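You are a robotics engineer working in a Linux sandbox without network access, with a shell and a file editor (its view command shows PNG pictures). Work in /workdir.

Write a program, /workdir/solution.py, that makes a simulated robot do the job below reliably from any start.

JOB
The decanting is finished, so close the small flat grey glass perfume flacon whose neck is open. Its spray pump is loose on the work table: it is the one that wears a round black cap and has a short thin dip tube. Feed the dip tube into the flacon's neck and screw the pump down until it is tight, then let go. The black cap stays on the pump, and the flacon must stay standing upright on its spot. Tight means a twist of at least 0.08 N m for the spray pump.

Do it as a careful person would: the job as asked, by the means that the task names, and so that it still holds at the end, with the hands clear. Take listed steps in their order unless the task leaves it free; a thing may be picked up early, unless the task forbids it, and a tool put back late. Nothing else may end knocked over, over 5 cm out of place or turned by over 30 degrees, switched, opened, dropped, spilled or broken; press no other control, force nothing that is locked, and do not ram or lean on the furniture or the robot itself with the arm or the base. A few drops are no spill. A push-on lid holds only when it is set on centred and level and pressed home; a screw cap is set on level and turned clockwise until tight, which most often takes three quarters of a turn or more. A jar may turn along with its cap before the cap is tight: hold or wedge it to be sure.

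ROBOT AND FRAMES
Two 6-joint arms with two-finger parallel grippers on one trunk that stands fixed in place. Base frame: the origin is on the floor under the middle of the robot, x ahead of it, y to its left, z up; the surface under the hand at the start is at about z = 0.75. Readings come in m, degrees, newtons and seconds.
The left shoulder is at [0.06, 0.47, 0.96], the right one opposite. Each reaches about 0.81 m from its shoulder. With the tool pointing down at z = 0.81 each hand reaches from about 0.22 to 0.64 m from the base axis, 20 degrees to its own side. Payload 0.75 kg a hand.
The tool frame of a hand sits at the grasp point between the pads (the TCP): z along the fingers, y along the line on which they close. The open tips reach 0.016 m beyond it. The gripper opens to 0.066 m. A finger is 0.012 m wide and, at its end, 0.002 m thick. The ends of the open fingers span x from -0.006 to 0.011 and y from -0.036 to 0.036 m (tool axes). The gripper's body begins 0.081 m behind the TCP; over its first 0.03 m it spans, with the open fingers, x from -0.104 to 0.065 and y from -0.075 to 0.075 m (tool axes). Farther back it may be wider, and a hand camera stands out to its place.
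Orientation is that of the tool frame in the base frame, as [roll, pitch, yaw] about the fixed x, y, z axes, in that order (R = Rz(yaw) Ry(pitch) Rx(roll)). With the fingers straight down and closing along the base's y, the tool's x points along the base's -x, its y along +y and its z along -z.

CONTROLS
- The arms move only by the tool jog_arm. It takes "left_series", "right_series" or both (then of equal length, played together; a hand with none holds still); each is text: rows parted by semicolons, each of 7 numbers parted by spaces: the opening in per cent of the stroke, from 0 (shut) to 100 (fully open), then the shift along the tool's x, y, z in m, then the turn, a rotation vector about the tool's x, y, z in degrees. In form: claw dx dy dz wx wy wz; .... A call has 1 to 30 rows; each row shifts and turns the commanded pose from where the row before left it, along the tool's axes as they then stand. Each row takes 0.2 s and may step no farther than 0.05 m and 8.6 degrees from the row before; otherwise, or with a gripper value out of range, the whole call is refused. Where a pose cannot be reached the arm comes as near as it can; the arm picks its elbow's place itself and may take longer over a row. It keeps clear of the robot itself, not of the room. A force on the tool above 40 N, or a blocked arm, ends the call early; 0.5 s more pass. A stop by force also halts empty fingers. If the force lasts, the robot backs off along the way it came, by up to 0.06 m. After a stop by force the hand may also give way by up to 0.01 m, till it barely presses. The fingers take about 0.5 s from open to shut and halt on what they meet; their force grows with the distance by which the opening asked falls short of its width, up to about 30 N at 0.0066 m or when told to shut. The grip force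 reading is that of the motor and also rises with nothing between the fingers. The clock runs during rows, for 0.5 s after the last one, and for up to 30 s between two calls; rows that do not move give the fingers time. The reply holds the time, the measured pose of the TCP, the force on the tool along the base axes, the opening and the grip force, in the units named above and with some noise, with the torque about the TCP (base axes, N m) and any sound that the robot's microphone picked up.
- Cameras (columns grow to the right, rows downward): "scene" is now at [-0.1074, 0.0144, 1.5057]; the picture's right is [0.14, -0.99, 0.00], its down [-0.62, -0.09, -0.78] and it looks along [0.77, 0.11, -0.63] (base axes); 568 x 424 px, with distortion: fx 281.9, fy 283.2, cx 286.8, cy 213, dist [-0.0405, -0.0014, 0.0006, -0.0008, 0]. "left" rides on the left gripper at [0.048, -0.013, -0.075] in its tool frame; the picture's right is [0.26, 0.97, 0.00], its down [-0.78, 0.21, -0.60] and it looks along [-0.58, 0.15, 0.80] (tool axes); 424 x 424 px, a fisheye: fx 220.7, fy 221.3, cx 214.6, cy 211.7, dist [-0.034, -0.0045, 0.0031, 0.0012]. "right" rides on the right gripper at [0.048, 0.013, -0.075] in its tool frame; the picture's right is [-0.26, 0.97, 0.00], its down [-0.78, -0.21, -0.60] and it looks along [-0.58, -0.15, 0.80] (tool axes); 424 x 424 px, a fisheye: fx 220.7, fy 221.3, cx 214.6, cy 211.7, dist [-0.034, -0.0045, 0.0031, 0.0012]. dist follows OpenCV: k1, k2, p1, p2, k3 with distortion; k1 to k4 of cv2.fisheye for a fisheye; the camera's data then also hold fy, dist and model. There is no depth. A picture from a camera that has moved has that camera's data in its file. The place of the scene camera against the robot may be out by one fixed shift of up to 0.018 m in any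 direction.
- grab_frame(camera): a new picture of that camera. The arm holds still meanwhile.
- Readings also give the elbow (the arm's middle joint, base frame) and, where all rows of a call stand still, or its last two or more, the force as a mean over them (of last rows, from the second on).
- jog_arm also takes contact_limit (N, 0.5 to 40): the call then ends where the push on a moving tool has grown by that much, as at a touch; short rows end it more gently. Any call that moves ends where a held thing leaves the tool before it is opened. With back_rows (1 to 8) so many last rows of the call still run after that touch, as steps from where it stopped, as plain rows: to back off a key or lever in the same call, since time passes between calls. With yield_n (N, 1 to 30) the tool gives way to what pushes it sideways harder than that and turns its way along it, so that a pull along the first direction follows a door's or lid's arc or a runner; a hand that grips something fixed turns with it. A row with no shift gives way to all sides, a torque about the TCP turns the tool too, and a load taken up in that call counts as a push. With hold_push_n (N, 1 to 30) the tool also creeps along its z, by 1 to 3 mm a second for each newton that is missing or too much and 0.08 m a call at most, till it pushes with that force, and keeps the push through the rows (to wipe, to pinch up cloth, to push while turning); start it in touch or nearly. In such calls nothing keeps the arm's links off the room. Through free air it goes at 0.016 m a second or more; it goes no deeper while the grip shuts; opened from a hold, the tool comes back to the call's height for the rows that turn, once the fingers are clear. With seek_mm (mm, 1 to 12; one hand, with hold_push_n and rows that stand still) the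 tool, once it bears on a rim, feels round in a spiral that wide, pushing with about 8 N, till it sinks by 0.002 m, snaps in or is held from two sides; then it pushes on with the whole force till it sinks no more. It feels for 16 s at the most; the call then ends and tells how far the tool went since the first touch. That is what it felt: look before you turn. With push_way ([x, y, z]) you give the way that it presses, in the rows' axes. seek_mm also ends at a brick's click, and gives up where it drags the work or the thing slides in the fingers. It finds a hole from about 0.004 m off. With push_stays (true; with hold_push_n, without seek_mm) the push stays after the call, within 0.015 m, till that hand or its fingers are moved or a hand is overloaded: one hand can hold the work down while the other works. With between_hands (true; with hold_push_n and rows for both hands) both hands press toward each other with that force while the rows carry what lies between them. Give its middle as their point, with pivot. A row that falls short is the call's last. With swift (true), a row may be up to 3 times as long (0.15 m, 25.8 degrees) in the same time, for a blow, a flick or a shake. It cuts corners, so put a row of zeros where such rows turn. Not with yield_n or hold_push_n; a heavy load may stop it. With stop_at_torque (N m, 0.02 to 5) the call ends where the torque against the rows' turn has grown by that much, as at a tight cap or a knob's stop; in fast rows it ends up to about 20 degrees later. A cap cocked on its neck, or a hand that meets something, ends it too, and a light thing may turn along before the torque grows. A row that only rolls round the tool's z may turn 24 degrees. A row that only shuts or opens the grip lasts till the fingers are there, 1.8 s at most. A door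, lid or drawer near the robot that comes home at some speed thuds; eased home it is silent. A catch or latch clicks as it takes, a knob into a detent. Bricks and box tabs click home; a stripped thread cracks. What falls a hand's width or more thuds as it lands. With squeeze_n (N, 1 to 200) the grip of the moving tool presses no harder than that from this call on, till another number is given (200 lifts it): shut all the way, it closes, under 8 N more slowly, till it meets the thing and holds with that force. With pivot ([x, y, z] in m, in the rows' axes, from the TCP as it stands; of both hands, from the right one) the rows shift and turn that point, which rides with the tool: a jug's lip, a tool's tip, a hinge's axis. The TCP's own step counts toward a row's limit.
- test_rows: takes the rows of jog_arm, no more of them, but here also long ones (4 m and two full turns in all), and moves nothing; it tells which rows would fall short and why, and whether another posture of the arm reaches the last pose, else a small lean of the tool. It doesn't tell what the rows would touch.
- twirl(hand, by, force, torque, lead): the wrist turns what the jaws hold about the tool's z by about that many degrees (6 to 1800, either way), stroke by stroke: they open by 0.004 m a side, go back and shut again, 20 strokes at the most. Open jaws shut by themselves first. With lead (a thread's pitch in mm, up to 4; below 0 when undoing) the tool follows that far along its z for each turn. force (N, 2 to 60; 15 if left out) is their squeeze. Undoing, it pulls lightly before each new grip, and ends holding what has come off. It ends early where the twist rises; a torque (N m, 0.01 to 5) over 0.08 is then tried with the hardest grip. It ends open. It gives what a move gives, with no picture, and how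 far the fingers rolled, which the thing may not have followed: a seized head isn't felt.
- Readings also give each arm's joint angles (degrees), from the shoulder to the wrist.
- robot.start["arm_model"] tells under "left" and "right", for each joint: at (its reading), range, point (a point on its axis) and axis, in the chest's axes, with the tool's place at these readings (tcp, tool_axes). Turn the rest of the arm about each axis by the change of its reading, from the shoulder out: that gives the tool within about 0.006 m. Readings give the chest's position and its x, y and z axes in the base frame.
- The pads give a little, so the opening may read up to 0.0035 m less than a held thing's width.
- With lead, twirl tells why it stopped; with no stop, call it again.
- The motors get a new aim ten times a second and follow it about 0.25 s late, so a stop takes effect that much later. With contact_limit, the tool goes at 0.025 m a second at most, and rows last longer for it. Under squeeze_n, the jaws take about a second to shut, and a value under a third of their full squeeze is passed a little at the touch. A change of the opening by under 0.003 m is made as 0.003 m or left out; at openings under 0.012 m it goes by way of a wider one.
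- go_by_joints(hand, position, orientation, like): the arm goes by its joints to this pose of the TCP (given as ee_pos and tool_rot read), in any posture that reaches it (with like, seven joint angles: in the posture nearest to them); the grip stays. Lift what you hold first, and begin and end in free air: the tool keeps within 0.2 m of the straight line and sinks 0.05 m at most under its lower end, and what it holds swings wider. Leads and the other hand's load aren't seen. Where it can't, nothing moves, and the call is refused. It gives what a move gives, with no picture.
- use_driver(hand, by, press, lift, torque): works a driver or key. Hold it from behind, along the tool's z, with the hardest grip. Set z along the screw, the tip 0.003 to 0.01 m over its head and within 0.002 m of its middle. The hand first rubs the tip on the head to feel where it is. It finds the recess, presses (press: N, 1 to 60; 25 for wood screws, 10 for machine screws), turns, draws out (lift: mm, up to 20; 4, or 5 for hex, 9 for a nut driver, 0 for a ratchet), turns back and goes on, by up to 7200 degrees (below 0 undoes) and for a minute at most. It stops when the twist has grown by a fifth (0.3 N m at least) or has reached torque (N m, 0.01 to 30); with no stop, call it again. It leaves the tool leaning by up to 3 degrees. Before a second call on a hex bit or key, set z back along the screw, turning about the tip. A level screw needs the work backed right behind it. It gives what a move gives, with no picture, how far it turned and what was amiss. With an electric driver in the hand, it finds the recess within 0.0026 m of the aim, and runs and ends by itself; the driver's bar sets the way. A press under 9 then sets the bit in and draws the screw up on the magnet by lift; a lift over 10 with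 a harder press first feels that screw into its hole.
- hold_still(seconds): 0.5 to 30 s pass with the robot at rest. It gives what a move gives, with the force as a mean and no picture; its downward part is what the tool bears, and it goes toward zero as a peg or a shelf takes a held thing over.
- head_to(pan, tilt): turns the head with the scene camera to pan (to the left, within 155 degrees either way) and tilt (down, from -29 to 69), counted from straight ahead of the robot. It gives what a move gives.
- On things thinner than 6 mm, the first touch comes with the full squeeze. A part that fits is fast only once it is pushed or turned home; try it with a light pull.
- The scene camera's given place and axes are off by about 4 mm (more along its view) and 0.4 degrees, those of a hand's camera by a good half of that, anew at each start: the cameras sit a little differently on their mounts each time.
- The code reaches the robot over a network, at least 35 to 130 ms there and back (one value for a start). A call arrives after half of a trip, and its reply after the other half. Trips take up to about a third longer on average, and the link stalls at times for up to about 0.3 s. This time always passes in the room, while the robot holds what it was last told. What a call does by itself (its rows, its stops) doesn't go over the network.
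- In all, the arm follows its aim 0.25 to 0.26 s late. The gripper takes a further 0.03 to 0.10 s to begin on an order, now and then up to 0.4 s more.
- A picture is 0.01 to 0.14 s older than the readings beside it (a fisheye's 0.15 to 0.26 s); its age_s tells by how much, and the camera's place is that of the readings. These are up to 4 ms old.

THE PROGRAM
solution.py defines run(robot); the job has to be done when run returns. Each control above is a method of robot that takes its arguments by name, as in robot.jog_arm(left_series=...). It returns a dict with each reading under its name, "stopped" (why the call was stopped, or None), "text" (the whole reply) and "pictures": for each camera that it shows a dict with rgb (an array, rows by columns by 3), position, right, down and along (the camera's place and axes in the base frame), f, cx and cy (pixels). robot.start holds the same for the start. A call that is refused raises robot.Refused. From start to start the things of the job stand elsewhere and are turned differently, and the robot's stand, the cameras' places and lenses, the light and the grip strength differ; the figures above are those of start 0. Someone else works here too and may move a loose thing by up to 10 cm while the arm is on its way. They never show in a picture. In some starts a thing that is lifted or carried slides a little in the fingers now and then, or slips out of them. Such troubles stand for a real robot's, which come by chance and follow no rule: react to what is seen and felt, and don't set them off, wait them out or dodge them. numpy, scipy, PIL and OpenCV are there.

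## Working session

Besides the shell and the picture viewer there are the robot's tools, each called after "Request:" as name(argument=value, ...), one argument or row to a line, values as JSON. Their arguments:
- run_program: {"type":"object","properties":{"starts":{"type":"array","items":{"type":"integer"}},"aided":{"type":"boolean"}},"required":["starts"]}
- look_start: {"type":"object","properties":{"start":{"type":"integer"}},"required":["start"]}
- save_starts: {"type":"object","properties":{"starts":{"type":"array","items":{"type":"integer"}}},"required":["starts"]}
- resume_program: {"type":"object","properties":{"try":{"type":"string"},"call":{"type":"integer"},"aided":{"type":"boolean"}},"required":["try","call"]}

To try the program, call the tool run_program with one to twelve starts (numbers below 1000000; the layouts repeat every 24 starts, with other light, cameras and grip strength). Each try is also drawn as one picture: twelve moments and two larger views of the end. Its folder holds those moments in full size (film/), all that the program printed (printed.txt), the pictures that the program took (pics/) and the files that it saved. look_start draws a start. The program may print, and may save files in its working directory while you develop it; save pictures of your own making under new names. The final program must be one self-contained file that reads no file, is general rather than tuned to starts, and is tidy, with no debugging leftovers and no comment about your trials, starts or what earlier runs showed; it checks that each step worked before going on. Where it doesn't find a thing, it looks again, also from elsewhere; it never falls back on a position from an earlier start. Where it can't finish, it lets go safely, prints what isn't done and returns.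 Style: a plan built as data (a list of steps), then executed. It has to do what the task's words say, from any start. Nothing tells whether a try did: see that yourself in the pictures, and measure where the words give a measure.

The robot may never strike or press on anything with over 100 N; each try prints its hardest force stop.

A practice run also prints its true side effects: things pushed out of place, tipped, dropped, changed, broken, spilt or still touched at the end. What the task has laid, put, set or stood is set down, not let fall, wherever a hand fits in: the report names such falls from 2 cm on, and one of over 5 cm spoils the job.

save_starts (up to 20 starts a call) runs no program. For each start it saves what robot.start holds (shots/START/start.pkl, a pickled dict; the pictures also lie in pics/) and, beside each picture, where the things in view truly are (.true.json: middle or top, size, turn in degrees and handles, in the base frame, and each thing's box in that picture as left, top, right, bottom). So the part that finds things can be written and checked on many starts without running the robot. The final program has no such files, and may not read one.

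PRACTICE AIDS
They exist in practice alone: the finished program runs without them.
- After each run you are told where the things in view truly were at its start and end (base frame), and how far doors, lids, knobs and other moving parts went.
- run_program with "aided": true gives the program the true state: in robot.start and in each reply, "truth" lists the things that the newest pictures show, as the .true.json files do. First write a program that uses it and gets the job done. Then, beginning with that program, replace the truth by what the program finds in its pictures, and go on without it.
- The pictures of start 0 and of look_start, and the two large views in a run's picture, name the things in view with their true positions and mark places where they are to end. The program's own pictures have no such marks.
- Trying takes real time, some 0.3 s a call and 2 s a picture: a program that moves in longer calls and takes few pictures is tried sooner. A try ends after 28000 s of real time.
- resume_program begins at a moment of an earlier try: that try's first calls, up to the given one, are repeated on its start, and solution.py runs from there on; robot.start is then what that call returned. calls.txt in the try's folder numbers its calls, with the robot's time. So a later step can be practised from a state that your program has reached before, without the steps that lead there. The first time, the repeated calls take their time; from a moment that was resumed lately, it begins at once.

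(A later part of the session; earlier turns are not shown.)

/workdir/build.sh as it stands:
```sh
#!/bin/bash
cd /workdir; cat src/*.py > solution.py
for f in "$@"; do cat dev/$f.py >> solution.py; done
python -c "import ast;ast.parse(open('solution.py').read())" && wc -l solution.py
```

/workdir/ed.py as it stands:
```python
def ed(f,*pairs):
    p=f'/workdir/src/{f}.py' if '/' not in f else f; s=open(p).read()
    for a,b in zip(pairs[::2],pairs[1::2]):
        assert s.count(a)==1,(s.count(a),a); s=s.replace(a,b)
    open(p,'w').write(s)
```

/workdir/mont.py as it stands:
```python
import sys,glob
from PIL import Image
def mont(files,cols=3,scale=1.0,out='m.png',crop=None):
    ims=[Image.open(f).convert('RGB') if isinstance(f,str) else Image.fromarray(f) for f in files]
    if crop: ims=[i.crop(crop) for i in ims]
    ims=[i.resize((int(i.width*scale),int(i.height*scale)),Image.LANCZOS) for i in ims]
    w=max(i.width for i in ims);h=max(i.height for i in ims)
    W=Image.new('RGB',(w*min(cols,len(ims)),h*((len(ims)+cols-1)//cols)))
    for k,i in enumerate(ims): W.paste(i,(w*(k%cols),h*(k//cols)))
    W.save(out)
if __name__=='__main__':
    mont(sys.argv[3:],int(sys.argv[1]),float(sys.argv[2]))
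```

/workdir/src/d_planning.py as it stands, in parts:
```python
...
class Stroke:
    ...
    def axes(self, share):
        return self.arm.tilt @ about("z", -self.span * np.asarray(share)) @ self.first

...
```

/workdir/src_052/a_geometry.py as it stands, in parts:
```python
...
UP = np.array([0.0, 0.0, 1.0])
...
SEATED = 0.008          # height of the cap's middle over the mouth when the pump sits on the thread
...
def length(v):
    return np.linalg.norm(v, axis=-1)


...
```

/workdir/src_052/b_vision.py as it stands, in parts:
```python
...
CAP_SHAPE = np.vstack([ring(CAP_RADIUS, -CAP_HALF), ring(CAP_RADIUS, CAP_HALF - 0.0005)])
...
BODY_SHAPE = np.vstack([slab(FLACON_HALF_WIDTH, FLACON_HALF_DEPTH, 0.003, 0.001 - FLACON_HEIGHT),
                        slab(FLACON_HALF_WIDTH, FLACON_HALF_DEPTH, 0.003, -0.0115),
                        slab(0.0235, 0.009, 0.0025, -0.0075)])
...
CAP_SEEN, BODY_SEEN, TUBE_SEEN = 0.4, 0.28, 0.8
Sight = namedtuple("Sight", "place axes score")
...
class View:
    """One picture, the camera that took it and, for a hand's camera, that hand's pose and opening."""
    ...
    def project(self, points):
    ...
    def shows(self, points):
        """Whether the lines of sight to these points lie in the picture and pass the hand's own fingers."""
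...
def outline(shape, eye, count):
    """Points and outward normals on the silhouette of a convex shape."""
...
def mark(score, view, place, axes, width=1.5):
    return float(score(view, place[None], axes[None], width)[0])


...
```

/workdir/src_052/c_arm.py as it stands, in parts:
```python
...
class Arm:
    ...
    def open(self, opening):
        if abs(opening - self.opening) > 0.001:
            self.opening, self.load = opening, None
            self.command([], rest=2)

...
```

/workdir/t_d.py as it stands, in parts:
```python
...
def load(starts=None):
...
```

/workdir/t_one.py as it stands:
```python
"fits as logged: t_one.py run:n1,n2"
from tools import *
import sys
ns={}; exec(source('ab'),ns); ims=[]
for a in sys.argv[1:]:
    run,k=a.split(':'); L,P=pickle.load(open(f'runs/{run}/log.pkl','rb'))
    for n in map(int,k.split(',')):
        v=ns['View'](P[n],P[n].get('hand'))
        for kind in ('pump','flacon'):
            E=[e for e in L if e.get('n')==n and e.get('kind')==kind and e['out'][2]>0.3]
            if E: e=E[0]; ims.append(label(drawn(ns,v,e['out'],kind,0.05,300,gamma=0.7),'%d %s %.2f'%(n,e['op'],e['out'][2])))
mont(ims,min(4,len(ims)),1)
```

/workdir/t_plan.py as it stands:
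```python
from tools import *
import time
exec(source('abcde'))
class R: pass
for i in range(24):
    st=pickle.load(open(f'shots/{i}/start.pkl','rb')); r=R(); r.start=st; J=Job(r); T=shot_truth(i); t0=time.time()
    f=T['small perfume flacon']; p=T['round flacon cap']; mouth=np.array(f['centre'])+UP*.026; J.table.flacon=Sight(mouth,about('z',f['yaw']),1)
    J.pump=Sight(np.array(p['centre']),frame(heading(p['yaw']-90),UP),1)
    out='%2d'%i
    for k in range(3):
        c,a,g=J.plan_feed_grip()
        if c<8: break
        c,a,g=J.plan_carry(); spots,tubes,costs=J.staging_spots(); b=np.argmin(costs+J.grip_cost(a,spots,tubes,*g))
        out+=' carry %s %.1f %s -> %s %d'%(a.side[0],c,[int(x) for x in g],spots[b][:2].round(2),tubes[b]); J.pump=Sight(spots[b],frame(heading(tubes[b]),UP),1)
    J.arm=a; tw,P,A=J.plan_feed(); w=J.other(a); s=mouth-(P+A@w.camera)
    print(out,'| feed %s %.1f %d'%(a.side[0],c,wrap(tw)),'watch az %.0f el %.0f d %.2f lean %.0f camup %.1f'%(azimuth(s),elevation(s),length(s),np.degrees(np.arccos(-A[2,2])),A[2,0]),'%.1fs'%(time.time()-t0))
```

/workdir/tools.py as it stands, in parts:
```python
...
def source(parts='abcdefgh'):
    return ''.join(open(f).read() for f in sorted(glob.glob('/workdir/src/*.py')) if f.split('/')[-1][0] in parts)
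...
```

```bash
cd /workdir; export OMP_NUM_THREADS=1; python t_one.py 052_start47:154,157,160,174,177,200; python t_s.py 052 | tail -40
```

```text
   setback: the pump is not where it was seen 
   setback: the pump is not where it was seen
052_start43 
   TEST lifted [0.5 0.6 9.8] LATCHED 0.819 0.786
   right lean 3 grip 28
   cap 152 fl   3 tot 149 z810 mv [ 1  0] T [ 4 -8] Fz [13 -1] dz -1
   cap 151 fl   1 tot 299 z809 mv [ 1 -1] T [ 6 -5] Fz [ 14   0] dz -1
   cap 151 fl   8 tot 442 z809 mv [-1  0] T [  4 -11] Fz [ 14   1] dz -0
   cap 139 fl  15 tot 566 z809 mv [-1  1] T [ 3 -9] Fz [ 12   0] dz 0
   cap  45 fl  12 tot 599 z809 mv [ 3  1] T [ 6  0] Fz [ 12  12] dz -1
052_start44
052_start45 
   TEST lifted [ 0.3 -1. 9.3] LATCHED 0.818 0.786
   right lean 1 grip 33
   cap 145 fl -14 tot 159 z810 mv [-3 -5] T [ 4 -3] Fz [10 -4] dz -1
   cap 148 fl  12 tot 295 z809 mv [ 0 -7] T [-1 -7] Fz [ 11   6] dz -1
   cap 150 fl   2 tot 443 z809 mv [  6  15] T [-6 -1] Fz [ 14  14] dz -1
   cap 142 fl   4 tot 581 z809 mv [ 0  1] T [ 1 -5] Fz [ 11  11] dz -1
   cap  59 fl  19 tot 621 z809 mv [ 1  2] T [-8 -6] Fz [ 8  9] dz -0
052_start46 
   TEST lifted [-0.8 0.9 8. ] LATCHED 0.817 0.784
   left lean 1 grip 30
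   cap 151 fl   0 tot 151 z810 mv [ 1  3] T [-3 -5] Fz [ 15   0] dz -1
   cap 148 fl   3 tot 296 z809 mv [ 0  4] T [-3 -2] Fz [ 13   0] dz -1
   cap 149 fl  10 tot 435 z809 mv [ 0 -9] T [-4 -3] Fz [ 15   0] dz -0
   cap 140 fl  11 tot 564 z809 mv [-1  0] T [-4 -3] Fz [ 18   1] dz 0
   cap  52 fl  29 tot 587 z809 mv [ 0 -1] T [ 9 -4] Fz [ 15   8] dz -0
052_start47 
   setback: the cap is not to be seen on the flacon 
   setback: the cap is not to be seen on the flacon 
   TEST lifted [-1.2 -1.8 3.9] LATCHED 0.813 0.78
   right lean 38 grip 21
   cap  70 fl  -3 tot  73 z811 mv [ 3  0] T [-2  2] Fz [ 11  11] dz -8
   cap  67 fl  -4 tot 144 z810 mv [ 4  4] T [-5  0] Fz [  8  14] dz -8
   cap  68 fl  -2 tot 214 z810 mv [ 4  1] T [-1 -1] Fz [ 10  11] dz -7
   cap  68 fl   1 tot 281 z809 mv [-8 -8] T [-1  0] Fz [  9  12] dz -7
   cap  69 fl   0 tot 350 z809 mv [ 0 -1] T [-13   1] Fz [ 12  13] dz -8
   cap  66 fl   4 tot 412 z809 mv [ 1  1] T [-7  2] Fz [ 11  13] dz -7
   cap  67 fl   3 tot 476 z809 mv [ 2  1] T [ 1  3] Fz [ 10  11] dz -7
   cap  55 fl  25 tot 506 z809 mv [ 0  0] T [-3  3] Fz [ 10  13] dz -7Traceback (most recent call last):
  File "/workdir/t_one.py", line 12, in <module>
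    mont(ims,min(4,len(ims)),1)
    ~~~~^^^^^^^^^^^^^^^^^^^^^^^
  File "/workdir/mont.py", line 7, in mont
    w=max(i.width for i in ims);h=max(i.height for i in ims)
ValueError: max() iterable argument is empty
```

View /workdir/m.png

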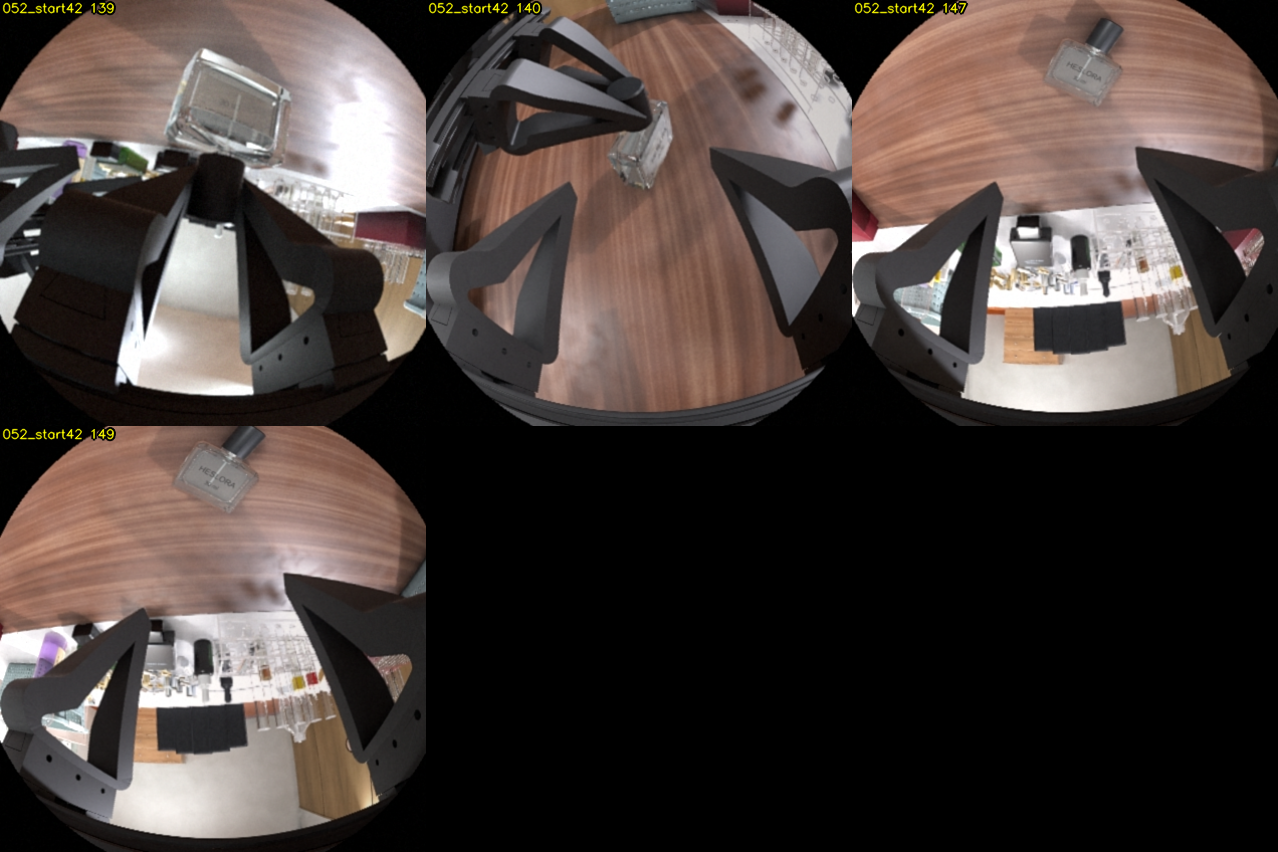

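```bash
cd /workdir; export OMP_NUM_THREADS=1; cat t_one.py; cat tools.py | head -60; cat > t_cl.py <<'E'
from tools import *
exec(source('abcde'))
from mont import mont
ims=[]
for a in sys.argv[1:]:
    run,ns=a.split(':'); L,P=pickle.load(open(f'runs/{run}/log.pkl','rb'))
    for n in map(int,ns.split(',')):
        v=View(P[n],P[n]['hand']); e=[e for e in L if e.get('n')==n and e['op']=='refine' and e['kind']=='closed'][-1]
        s=Sight(*e['out']); im=cv2.resize(np.array(v.picture['rgb']),None,fx=2,fy=2,interpolation=cv2.INTER_CUBIC)
        for shape,pl,ax,col in ((BODY_SHAPE,s.place,s.axes,(0,255,0)),(CAP_SHAPE,s.place+SEATED*s.axes[:,2],s.axes*[1,-1,-1],(255,0,0))):
            pts,nr=outline(shape,(v.eye-pl)@ax,64); w=pl+pts@ax.T; sh=v.shows(pl+(pts+0.001*nr)@ax.T)
            for p,k in zip(v.project(w),sh): cv2.circle(im,tuple(int(x) for x in p*2+0.5),1,col if k else (0,0,255),-1)
        c=(v.project(s.place-0.015*UP)*2).astype(int); c=np.clip(c,210,848-210)
        im=Image.fromarray(im[c[1]-210:c[1]+210,c[0]-210:c[0]+210]); ImageDraw.Draw(im).text((3,3),f'{run} {n}',fill='yellow'); ims.append(im)
mont(ims,min(3,len(ims)),1)
E
python t_cl.py 052_start47:154,157,160,174,177,200
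```

```text
"fits as logged: t_one.py run:n1,n2"
from tools import *
import sys
ns={}; exec(source('ab'),ns); ims=[]
for a in sys.argv[1:]:
    run,k=a.split(':'); L,P=pickle.load(open(f'runs/{run}/log.pkl','rb'))
    for n in map(int,k.split(',')):
        v=ns['View'](P[n],P[n].get('hand'))
        for kind in ('pump','flacon'):
            E=[e for e in L if e.get('n')==n and e.get('kind')==kind and e['out'][2]>0.3]
            if E: e=E[0]; ims.append(label(drawn(ns,v,e['out'],kind,0.05,300,gamma=0.7),'%d %s %.2f'%(n,e['op'],e['out'][2])))
mont(ims,min(4,len(ims)),1)
import json,pickle,glob,numpy as np,cv2
from PIL import Image
from mont import mont
np.set_printoptions(precision=4,suppress=True,linewidth=170)
def source(parts='abcdefgh'):
    return ''.join(open(f).read() for f in sorted(glob.glob('/workdir/src/*.py')) if f.split('/')[-1][0] in parts)
def pic(path):
    path=path.replace('.png',''); d=json.load(open(path+'.json')); d['rgb']=np.array(Image.open(path+'.png').convert('RGB')); return d
def shot_truth(i):
    seen={}
    for c in ['scene','left','right']:
        for t in json.load(open(f'/workdir/shots/{i}/pics/000_{c}.true.json'))['things']: seen[t['name']]=t
    return seen
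def drawn(ns,view,sight,kind,half=0.05,n=240,layer=None,gamma=1.0):
    "rectified crop round a sighting with the model's outline"
    unit,UP,outline=ns['unit'],ns['UP'],ns['outline']; shape=ns['BODY_SHAPE'] if kind=='flacon' else ns['CAP_SHAPE']
    place,axes=sight[0],sight[1]; P=place+axes@(shape.mean(0)+(0.016*UP if kind=='pump' else 0.008*UP))
    a=unit(P-view.eye); r=unit(np.cross(a,UP)); d=np.cross(a,r); g=np.linspace(-half,half,n)
    G=P+g[None,:,None]*r+g[:,None,None]*d; uv=view.project(G).astype(np.float32)
    if layer: im=np.repeat(np.clip(60+view.greyness(0.8,uv)*190,0,255).astype(np.uint8)[...,None],3,-1)
    else: im=(255*(cv2.remap(view.picture['rgb'],uv[...,0],uv[...,1],cv2.INTER_CUBIC)/255.)**gamma).astype(np.uint8)
    hid=~view.shows(G); im[hid&((np.indices(hid.shape).sum(0)%6)==0)]=(0,90,200)
    extra=ns['ring'](0.00525,0,12) if kind=='flacon' else np.outer([0.014,0.022,0.035,0.047],UP)
    for Q,col in [(outline(shape,(view.eye-place)@axes,40)[0],(0,255,0)),(extra,(255,0,0))]:
        D=place+Q@axes.T-view.eye; D=D/(D@a)[:,None]*np.linalg.norm(P-view.eye)
        for x,y in zip(D@r,D@d): cv2.circle(im,(int((x+half)/2/half*(n-1)*16),int((y+half)/2/half*(n-1)*16)),14,col,-1,cv2.LINE_AA,4)
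    return np.ascontiguousarray(im)
def label(im,t):
    cv2.putText(im,t,(2,12),cv2.FONT_HERSHEY_SIMPLEX,0.42,(0,0,0),3,cv2.LINE_AA); cv2.putText(im,t,(2,12),cv2.FONT_HERSHEY_SIMPLEX,0.42,(255,255,0),1,cv2.LINE_AA); return imTraceback (most recent call last):
  File "/workdir/t_cl.py", line 5, in <module>
    for a in sys.argv[1:]:
             ^^^
NameError: name 'sys' is not defined. Did you forget to import 'sys'?
```

View /workdir/m.png

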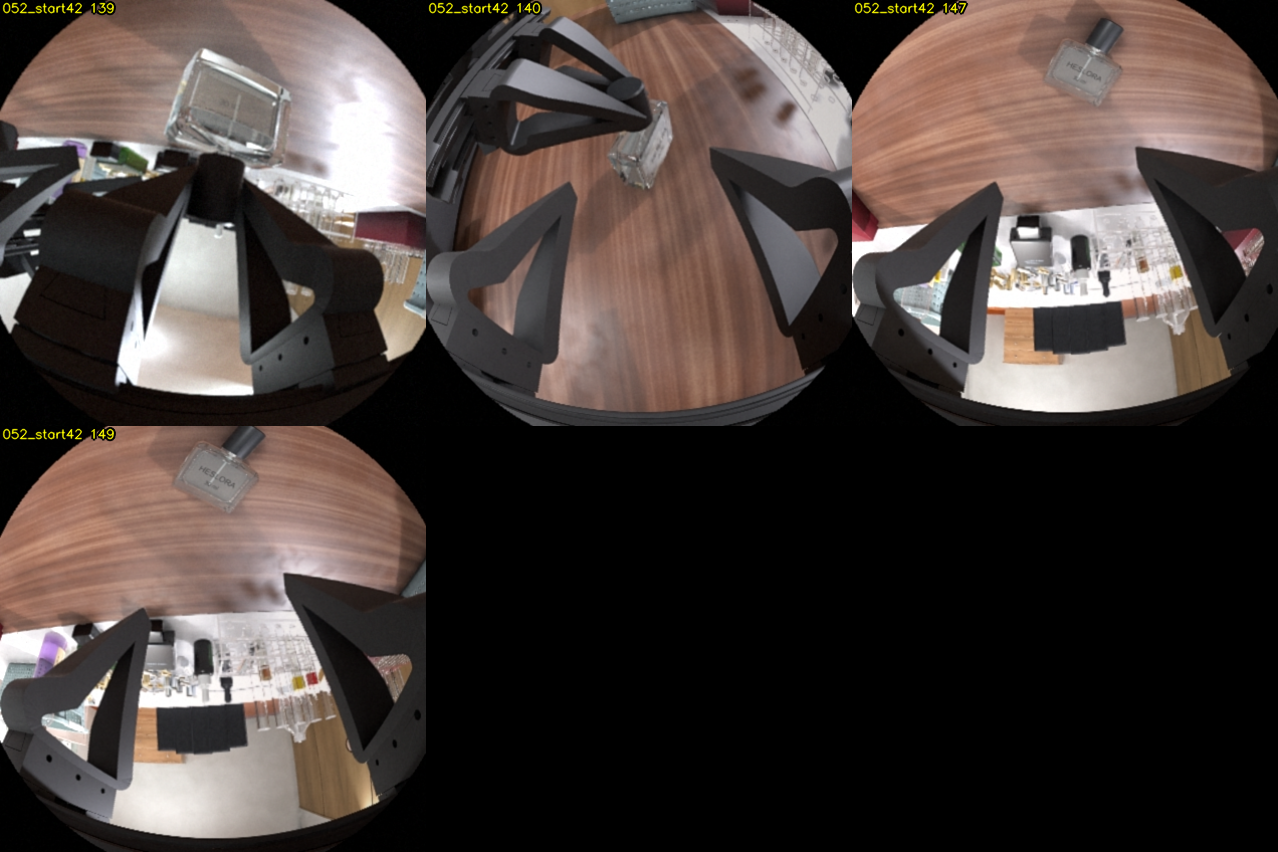

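```bash
cd /workdir; export OMP_NUM_THREADS=1; sed -i 's/^from mont import mont/import sys\nfrom PIL import ImageDraw/' t_cl.py; python t_cl.py 052_start47:154,157,160,174,177,200 && echo ok
```

```text
Traceback (most recent call last):
  File "/workdir/t_cl.py", line 16, in <module>
    mont(ims,min(3,len(ims)),1)
    ~~~~^^^^^^^^^^^^^^^^^^^^^^^
  File "/workdir/mont.py", line 4, in mont
    ims=[Image.open(f).convert('RGB') if isinstance(f,str) else Image.fromarray(f) for f in files]
                                                                ~~~~~~~~~~~~~~~^^^
TypeError: a bytes-like object is required, not 'Image'
```

```bash
cd /workdir; export OMP_NUM_THREADS=1; sed -i 's/ims.append(im)/ims.append(np.array(im))/' t_cl.py; python t_cl.py 052_start47:154,157,160,174,177,200 && echo ok
```

```text
ok
```

View /workdir/m.png

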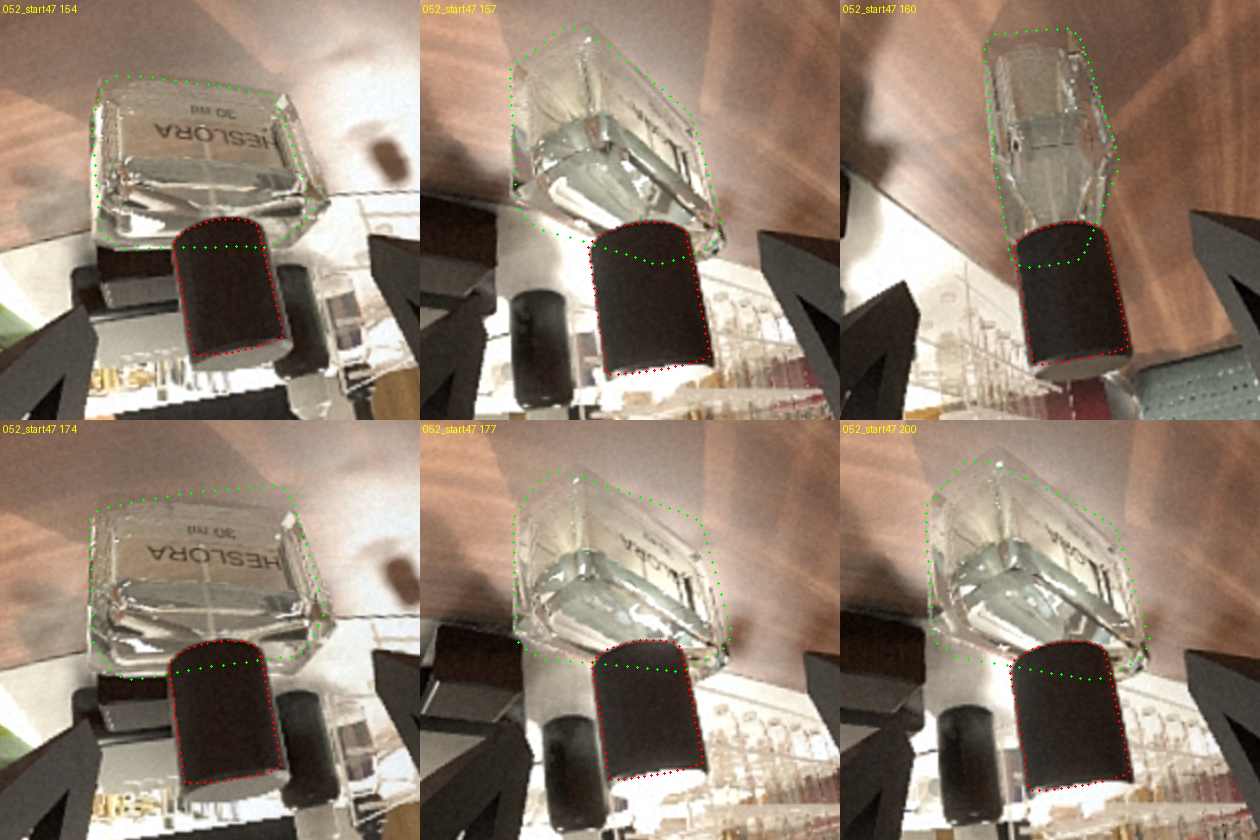

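```bash
cd /workdir; export OMP_NUM_THREADS=1; cat > t_cs.py <<'E'
from tools import *
import sys
exec(source('abcde'))
rows=[]
for d in sorted(glob.glob('runs/04[5-9]_*')+glob.glob('runs/05[0-9]_*')):
    try: L,P=pickle.load(open(d+'/log.pkl','rb'))
    except Exception: continue
    for e in L:
        if e['op']=='refine' and e['kind']=='closed' and e['n'] in P:
            p=P[e['n']]; v=View(p,p.get('hand')); s=Sight(*e['out']); T=p['truth']
            if 'F' not in T: continue
            on='C' in T and length(T['C'][0]-T['F'][0]-0.034*UP)<0.008 and T['F'][2]<10
            err=length(s.place-T['F'][0]-0.026*UP)
            rows.append((d[5:],e['n'],on,round(err*1e3),round(mark(capped_score,v,*s[:2]),2),round(mark(body_score,v,*s[:2]),2)))
pickle.dump(rows,open('cs.pkl','wb'))
on=[r for r in rows if r[2]]; off=[r for r in rows if not r[2]]
print(len(on),len(off))
print('on, lowest body',*sorted(on,key=lambda r:r[5])[:16],sep='\n')
print('on, lowest cap',*sorted(on,key=lambda r:r[4])[:12],sep='\n')
print('off, highest',*sorted(off,key=lambda r:-min(r[4],2*r[5]))[:12],sep='\n')
E
python t_cs.py; for d in runs/052_start4[0-7] runs/052_start3*; do echo $d $(grep "come_round" $d/debug.txt | awk '{print $2}'); done; python t_s.py 052 | grep -E "^052|cap " | awk '/^052/{printf "\n%s ",$1} /^ +cap/{printf "%s ",$4}'
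```

```text
410 58
on, lowest body
('048_start24', 298, True, 5, 0.81, 0.06)
('048_start24', 414, True, 5, 0.79, 0.07)
('048_start25', 273, True, 11, 0.68, 0.1)
('048_start27', 295, True, 8, 0.63, 0.11)
('048_start24', 322, True, 5, 0.8, 0.12)
('048_start31', 278, True, 8, 0.82, 0.14)
('048_start27', 438, True, 7, 0.6, 0.15)
('048_start25', 297, True, 22, 0.49, 0.16)
('048_start27', 343, True, 7, 0.6, 0.16)
('048_start31', 387, True, 8, 0.81, 0.16)
('048_start31', 411, True, 6, 0.78, 0.17)
('048_start31', 319, True, 8, 0.79, 0.18)
('048_start24', 390, True, 6, 0.82, 0.19)
('048_start26', 256, True, 6, 0.69, 0.19)
('048_start26', 302, True, 6, 0.67, 0.19)
('048_start28', 257, True, 6, 0.48, 0.21)
on, lowest cap
('048_start27', 271, True, 8, 0.37, 0.3)
('048_start28', 155, True, 5, 0.43, 0.52)
('052_start41', 170, True, 11, 0.43, 0.57)
('046_start50', 6, True, 8, 0.45, 0.56)
('048_start28', 167, True, 7, 0.45, 0.55)
('052_start45', 152, True, 8, 0.45, 0.58)
('048_start28', 196, True, 8, 0.46, 0.4)
('052_start46', 150, True, 9, 0.46, 0.55)
('048_start28', 140, True, 15, 0.47, 0.55)
('048_start28', 158, True, 8, 0.47, 0.48)
('051_start35', 159, True, 12, 0.47, 0.47)
('048_start28', 143, True, 12, 0.48, 0.65)
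off, highest
('052_start42', 215, np.False_, 38, 0.34, 0.25)
('052_start42', 163, np.False_, 27, 0.16, 0.44)
('052_start42', 202, np.False_, 24, 0.14, 0.43)
('052_start42', 242, np.False_, 29, 0.14, 0.42)
('052_start42', 272, np.False_, 29, 0.14, 0.43)
('052_start42', 176, np.False_, 13, 0.12, 0.32)
('052_start42', 215, np.False_, 18, 0.12, 0.31)
('052_start42', 228, np.False_, 12, 0.12, 0.34)
('052_start42', 181, np.False_, 12, 0.09, 0.42)
('052_start42', 181, np.False_, 12, 0.09, 0.42)
('052_start42', 181, np.False_, 12, 0.09, 0.42)
('052_start42', 181, np.False_, 12, 0.09, 0.42)
runs/052_start40 2.6 5.5 -0.7 2.2 11.2 4.1 2.9 27.4
runs/052_start41 -9.6 39.7 34.7 0.8 24.8
runs/052_start42
runs/052_start43 1.4 7.8 17.9 11.0
runs/052_start44
runs/052_start45 9.5 3.9 3.8 19.5
runs/052_start46 2.2 8.8 16.1 29.9
runs/052_start47 -2.4 -4.5 2.5 0.8 3.7 2.4 24.9
runs/052_start36 12.4 3.8 4.2 19.2
runs/052_start37 2.5 1.8 3.2 25.0
runs/052_start38 1.7 11.4 20.1 40.4
runs/052_start39 0.1 3.3 2.1 3.7 2.3 29.9

052_start36 8 13 6 5 16 
052_start37 1 2 2 3 25 
052_start38 0 1 13 18 43 
052_start39 1 0 3 2 5 2 27 
052_start40 -3 5 4 0 3 10 4 4 25 
052_start41 1 -9 38 34 2 24 
052_start42 
052_start43 3 1 8 15 12 
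052_start44 
052_start45 -14 12 2 4 19 
052_start46 0 3 10 11 29 
052_start47 -3 -4 -2 1 0 4 3 25 
```

```bash
cd /workdir; export OMP_NUM_THREADS=1; cat > e1.py <<'E'
from ed import ed
ed('b_vision',
'''        if mark(capped_score, view, *flacon[:2]) > CAP_SEEN and mark(body_score, view, *flacon[:2]) > BODY_SEEN:
            return flacon
''','''        cap, body = (mark(score, view, *flacon[:2]) for score in (capped_score, body_score))
        if cap > CAP_SEEN and body > BODY_SEEN and cap + body > CLOSED_SEEN:
            return flacon
''',
'''CAP_SEEN, BODY_SEEN, TUBE_SEEN = 0.4, 0.28, 0.8
''','''TUBE_SEEN, CLOSED_SEEN = 0.8, 0.75
CAP_SEEN, BODY_SEEN = 0.3, 0.15         # the least shares of the two in the closed flacon's score
''')
E
python e1.py; sed -i 's/c,a,g=J.plan_feed_grip()/c,a,g=min(J.plan_feed_grip(),key=lambda p:p[0])/; s/c,a,g=J.plan_carry()/c,a,g=min(J.plan_carry(),key=lambda p:p[0])/' t_plan.py; python t_plan.py | cut -c1-170; ./build.sh aid exp11
```

```text
 0 carry r 4.6 [-10, 0, -16] -> [ 0.42 -0.15] 135 | feed r 0.0 80 watch az -40 el 39 d 0.16 lean 60 camup 0.9 1.1s
 1 carry l 0.7 [-20, 0, 0] -> [0.42 0.09] 30 | feed l 0.0 -20 watch az 96 el 30 d 0.20 lean 50 camup -0.8 1.1s
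 2 carry l 0.6 [-20, 0, 0] -> [0.42 0.  ] 90 | feed r 0.0 160 watch az -100 el 39 d 0.16 lean 60 camup 0.9 1.1s
 3 carry l 20.6 [-20, 0, 16] -> [ 0.36 -0.03] 105 | feed r 0.0 90 watch az -12 el 49 d 0.20 lean 50 camup 0.8 1.1s
 4 carry l 1.2 [-15, 180, 8] -> [0.45 0.18] 30 | feed l 0.0 -10 watch az 100 el 39 d 0.16 lean 60 camup 0.9 1.1s
 5 carry l 3.0 [-35, 0, 8] -> [0.39 0.09] 60 | feed l 0.4 -30 watch az 85 el 39 d 0.16 lean 60 camup 0.9 1.2s
 6 carry l 3.6 [10, 0, -16] -> [0.45 0.15] 15 | feed l 0.0 -10 watch az 100 el 39 d 0.16 lean 60 camup 0.9 1.1s
 7 carry l 3.3 [-30, 0, 0] -> [0.45 0.  ] 90 | feed r 2.0 0 watch az -85 el 39 d 0.25 lean 60 camup 0.9 1.1s
 8 carry l 0.8 [-20, 0, 0] -> [0.42 0.09] 30 | feed l 0.0 -30 watch az 85 el 39 d 0.16 lean 60 camup 0.9 1.1s
 9 carry l 0.6 [-20, 0, 0] -> [0.42 0.03] 90 | feed r 0.0 130 watch az -130 el 39 d 0.16 lean 60 camup 0.9 1.1s
10 carry l 0.9 [-20, 180, 0] -> [0.42 0.09] 30 | feed l 0.0 -10 watch az 96 el 30 d 0.20 lean 50 camup -0.8 1.1s
11 carry r 1.2 [-20, 0, -8] -> [ 0.42 -0.03] 270 | feed l 0.0 -130 watch az 130 el 39 d 0.16 lean 60 camup 0.9 1.1s
12 carry l 0.8 [-20, 0, 0] -> [0.42 0.09] 30 | feed l 0.1 -30 watch az 94 el 40 d 0.20 lean 40 camup -0.6 1.1s
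13 carry l 0.9 [-20, 0, 0] -> [0.39 0.09] 60 | feed l 0.9 -30 watch az 94 el 40 d 0.20 lean 40 camup -0.6 1.1s
14 carry l 3.0 [-35, 0, 8] -> [0.39 0.09] 225 | feed l 0.0 -30 watch az 85 el 39 d 0.16 lean 60 camup 0.9 1.1s
15 carry r 1.2 [-20, 0, -8] -> [ 0.42 -0.03] 270 | feed l 0.0 -100 watch az 160 el 39 d 0.16 lean 60 camup 0.9 1.1s
16 carry l 0.3 [-10, 180, 0] -> [0.45 0.12] 270 | feed l 0.0 -10 watch az 96 el 30 d 0.20 lean 50 camup -0.8 1.1s
17 carry l 1.4 [-30, 0, 0] -> [0.45 0.  ] 90 | feed r 0.0 130 watch az -130 el 39 d 0.16 lean 60 camup 0.9 1.1s
18 carry l 1.5 [-15, 0, 0] -> [0.42 0.12] 30 | feed l 0.0 -120 watch az 130 el 39 d 0.16 lean 60 camup 0.9 1.1s
19 carry l 0.8 [-20, 0, 0] -> [0.42 0.09] 30 | feed l 0.0 -90 watch az -5 el 39 d 0.25 lean 60 camup 0.9 1.1s
20 carry r 1.6 [-20, 0, -8] -> [ 0.36 -0.12] 300 | feed r 0.2 0 watch az -85 el 39 d 0.25 lean 60 camup 0.9 1.1s
21 carry l 0.7 [-20, 0, 0] -> [0.45 0.  ] 90 | feed r 0.0 130 watch az -130 el 39 d 0.16 lean 60 camup 0.9 1.1s
22 carry l 0.7 [-20, 180, 0] -> [ 0.42 -0.03] 105 | feed r 0.0 120 watch az -132 el 49 d 0.16 lean 50 camup 0.8 1.1s
23 carry l 0.3 [-10, 180, 0] -> [0.45 0.12] 270 | feed l 0.0 -20 watch az 85 el 39 d 0.16 lean 60 camup 0.9 1.1s
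1784 solution.py
```

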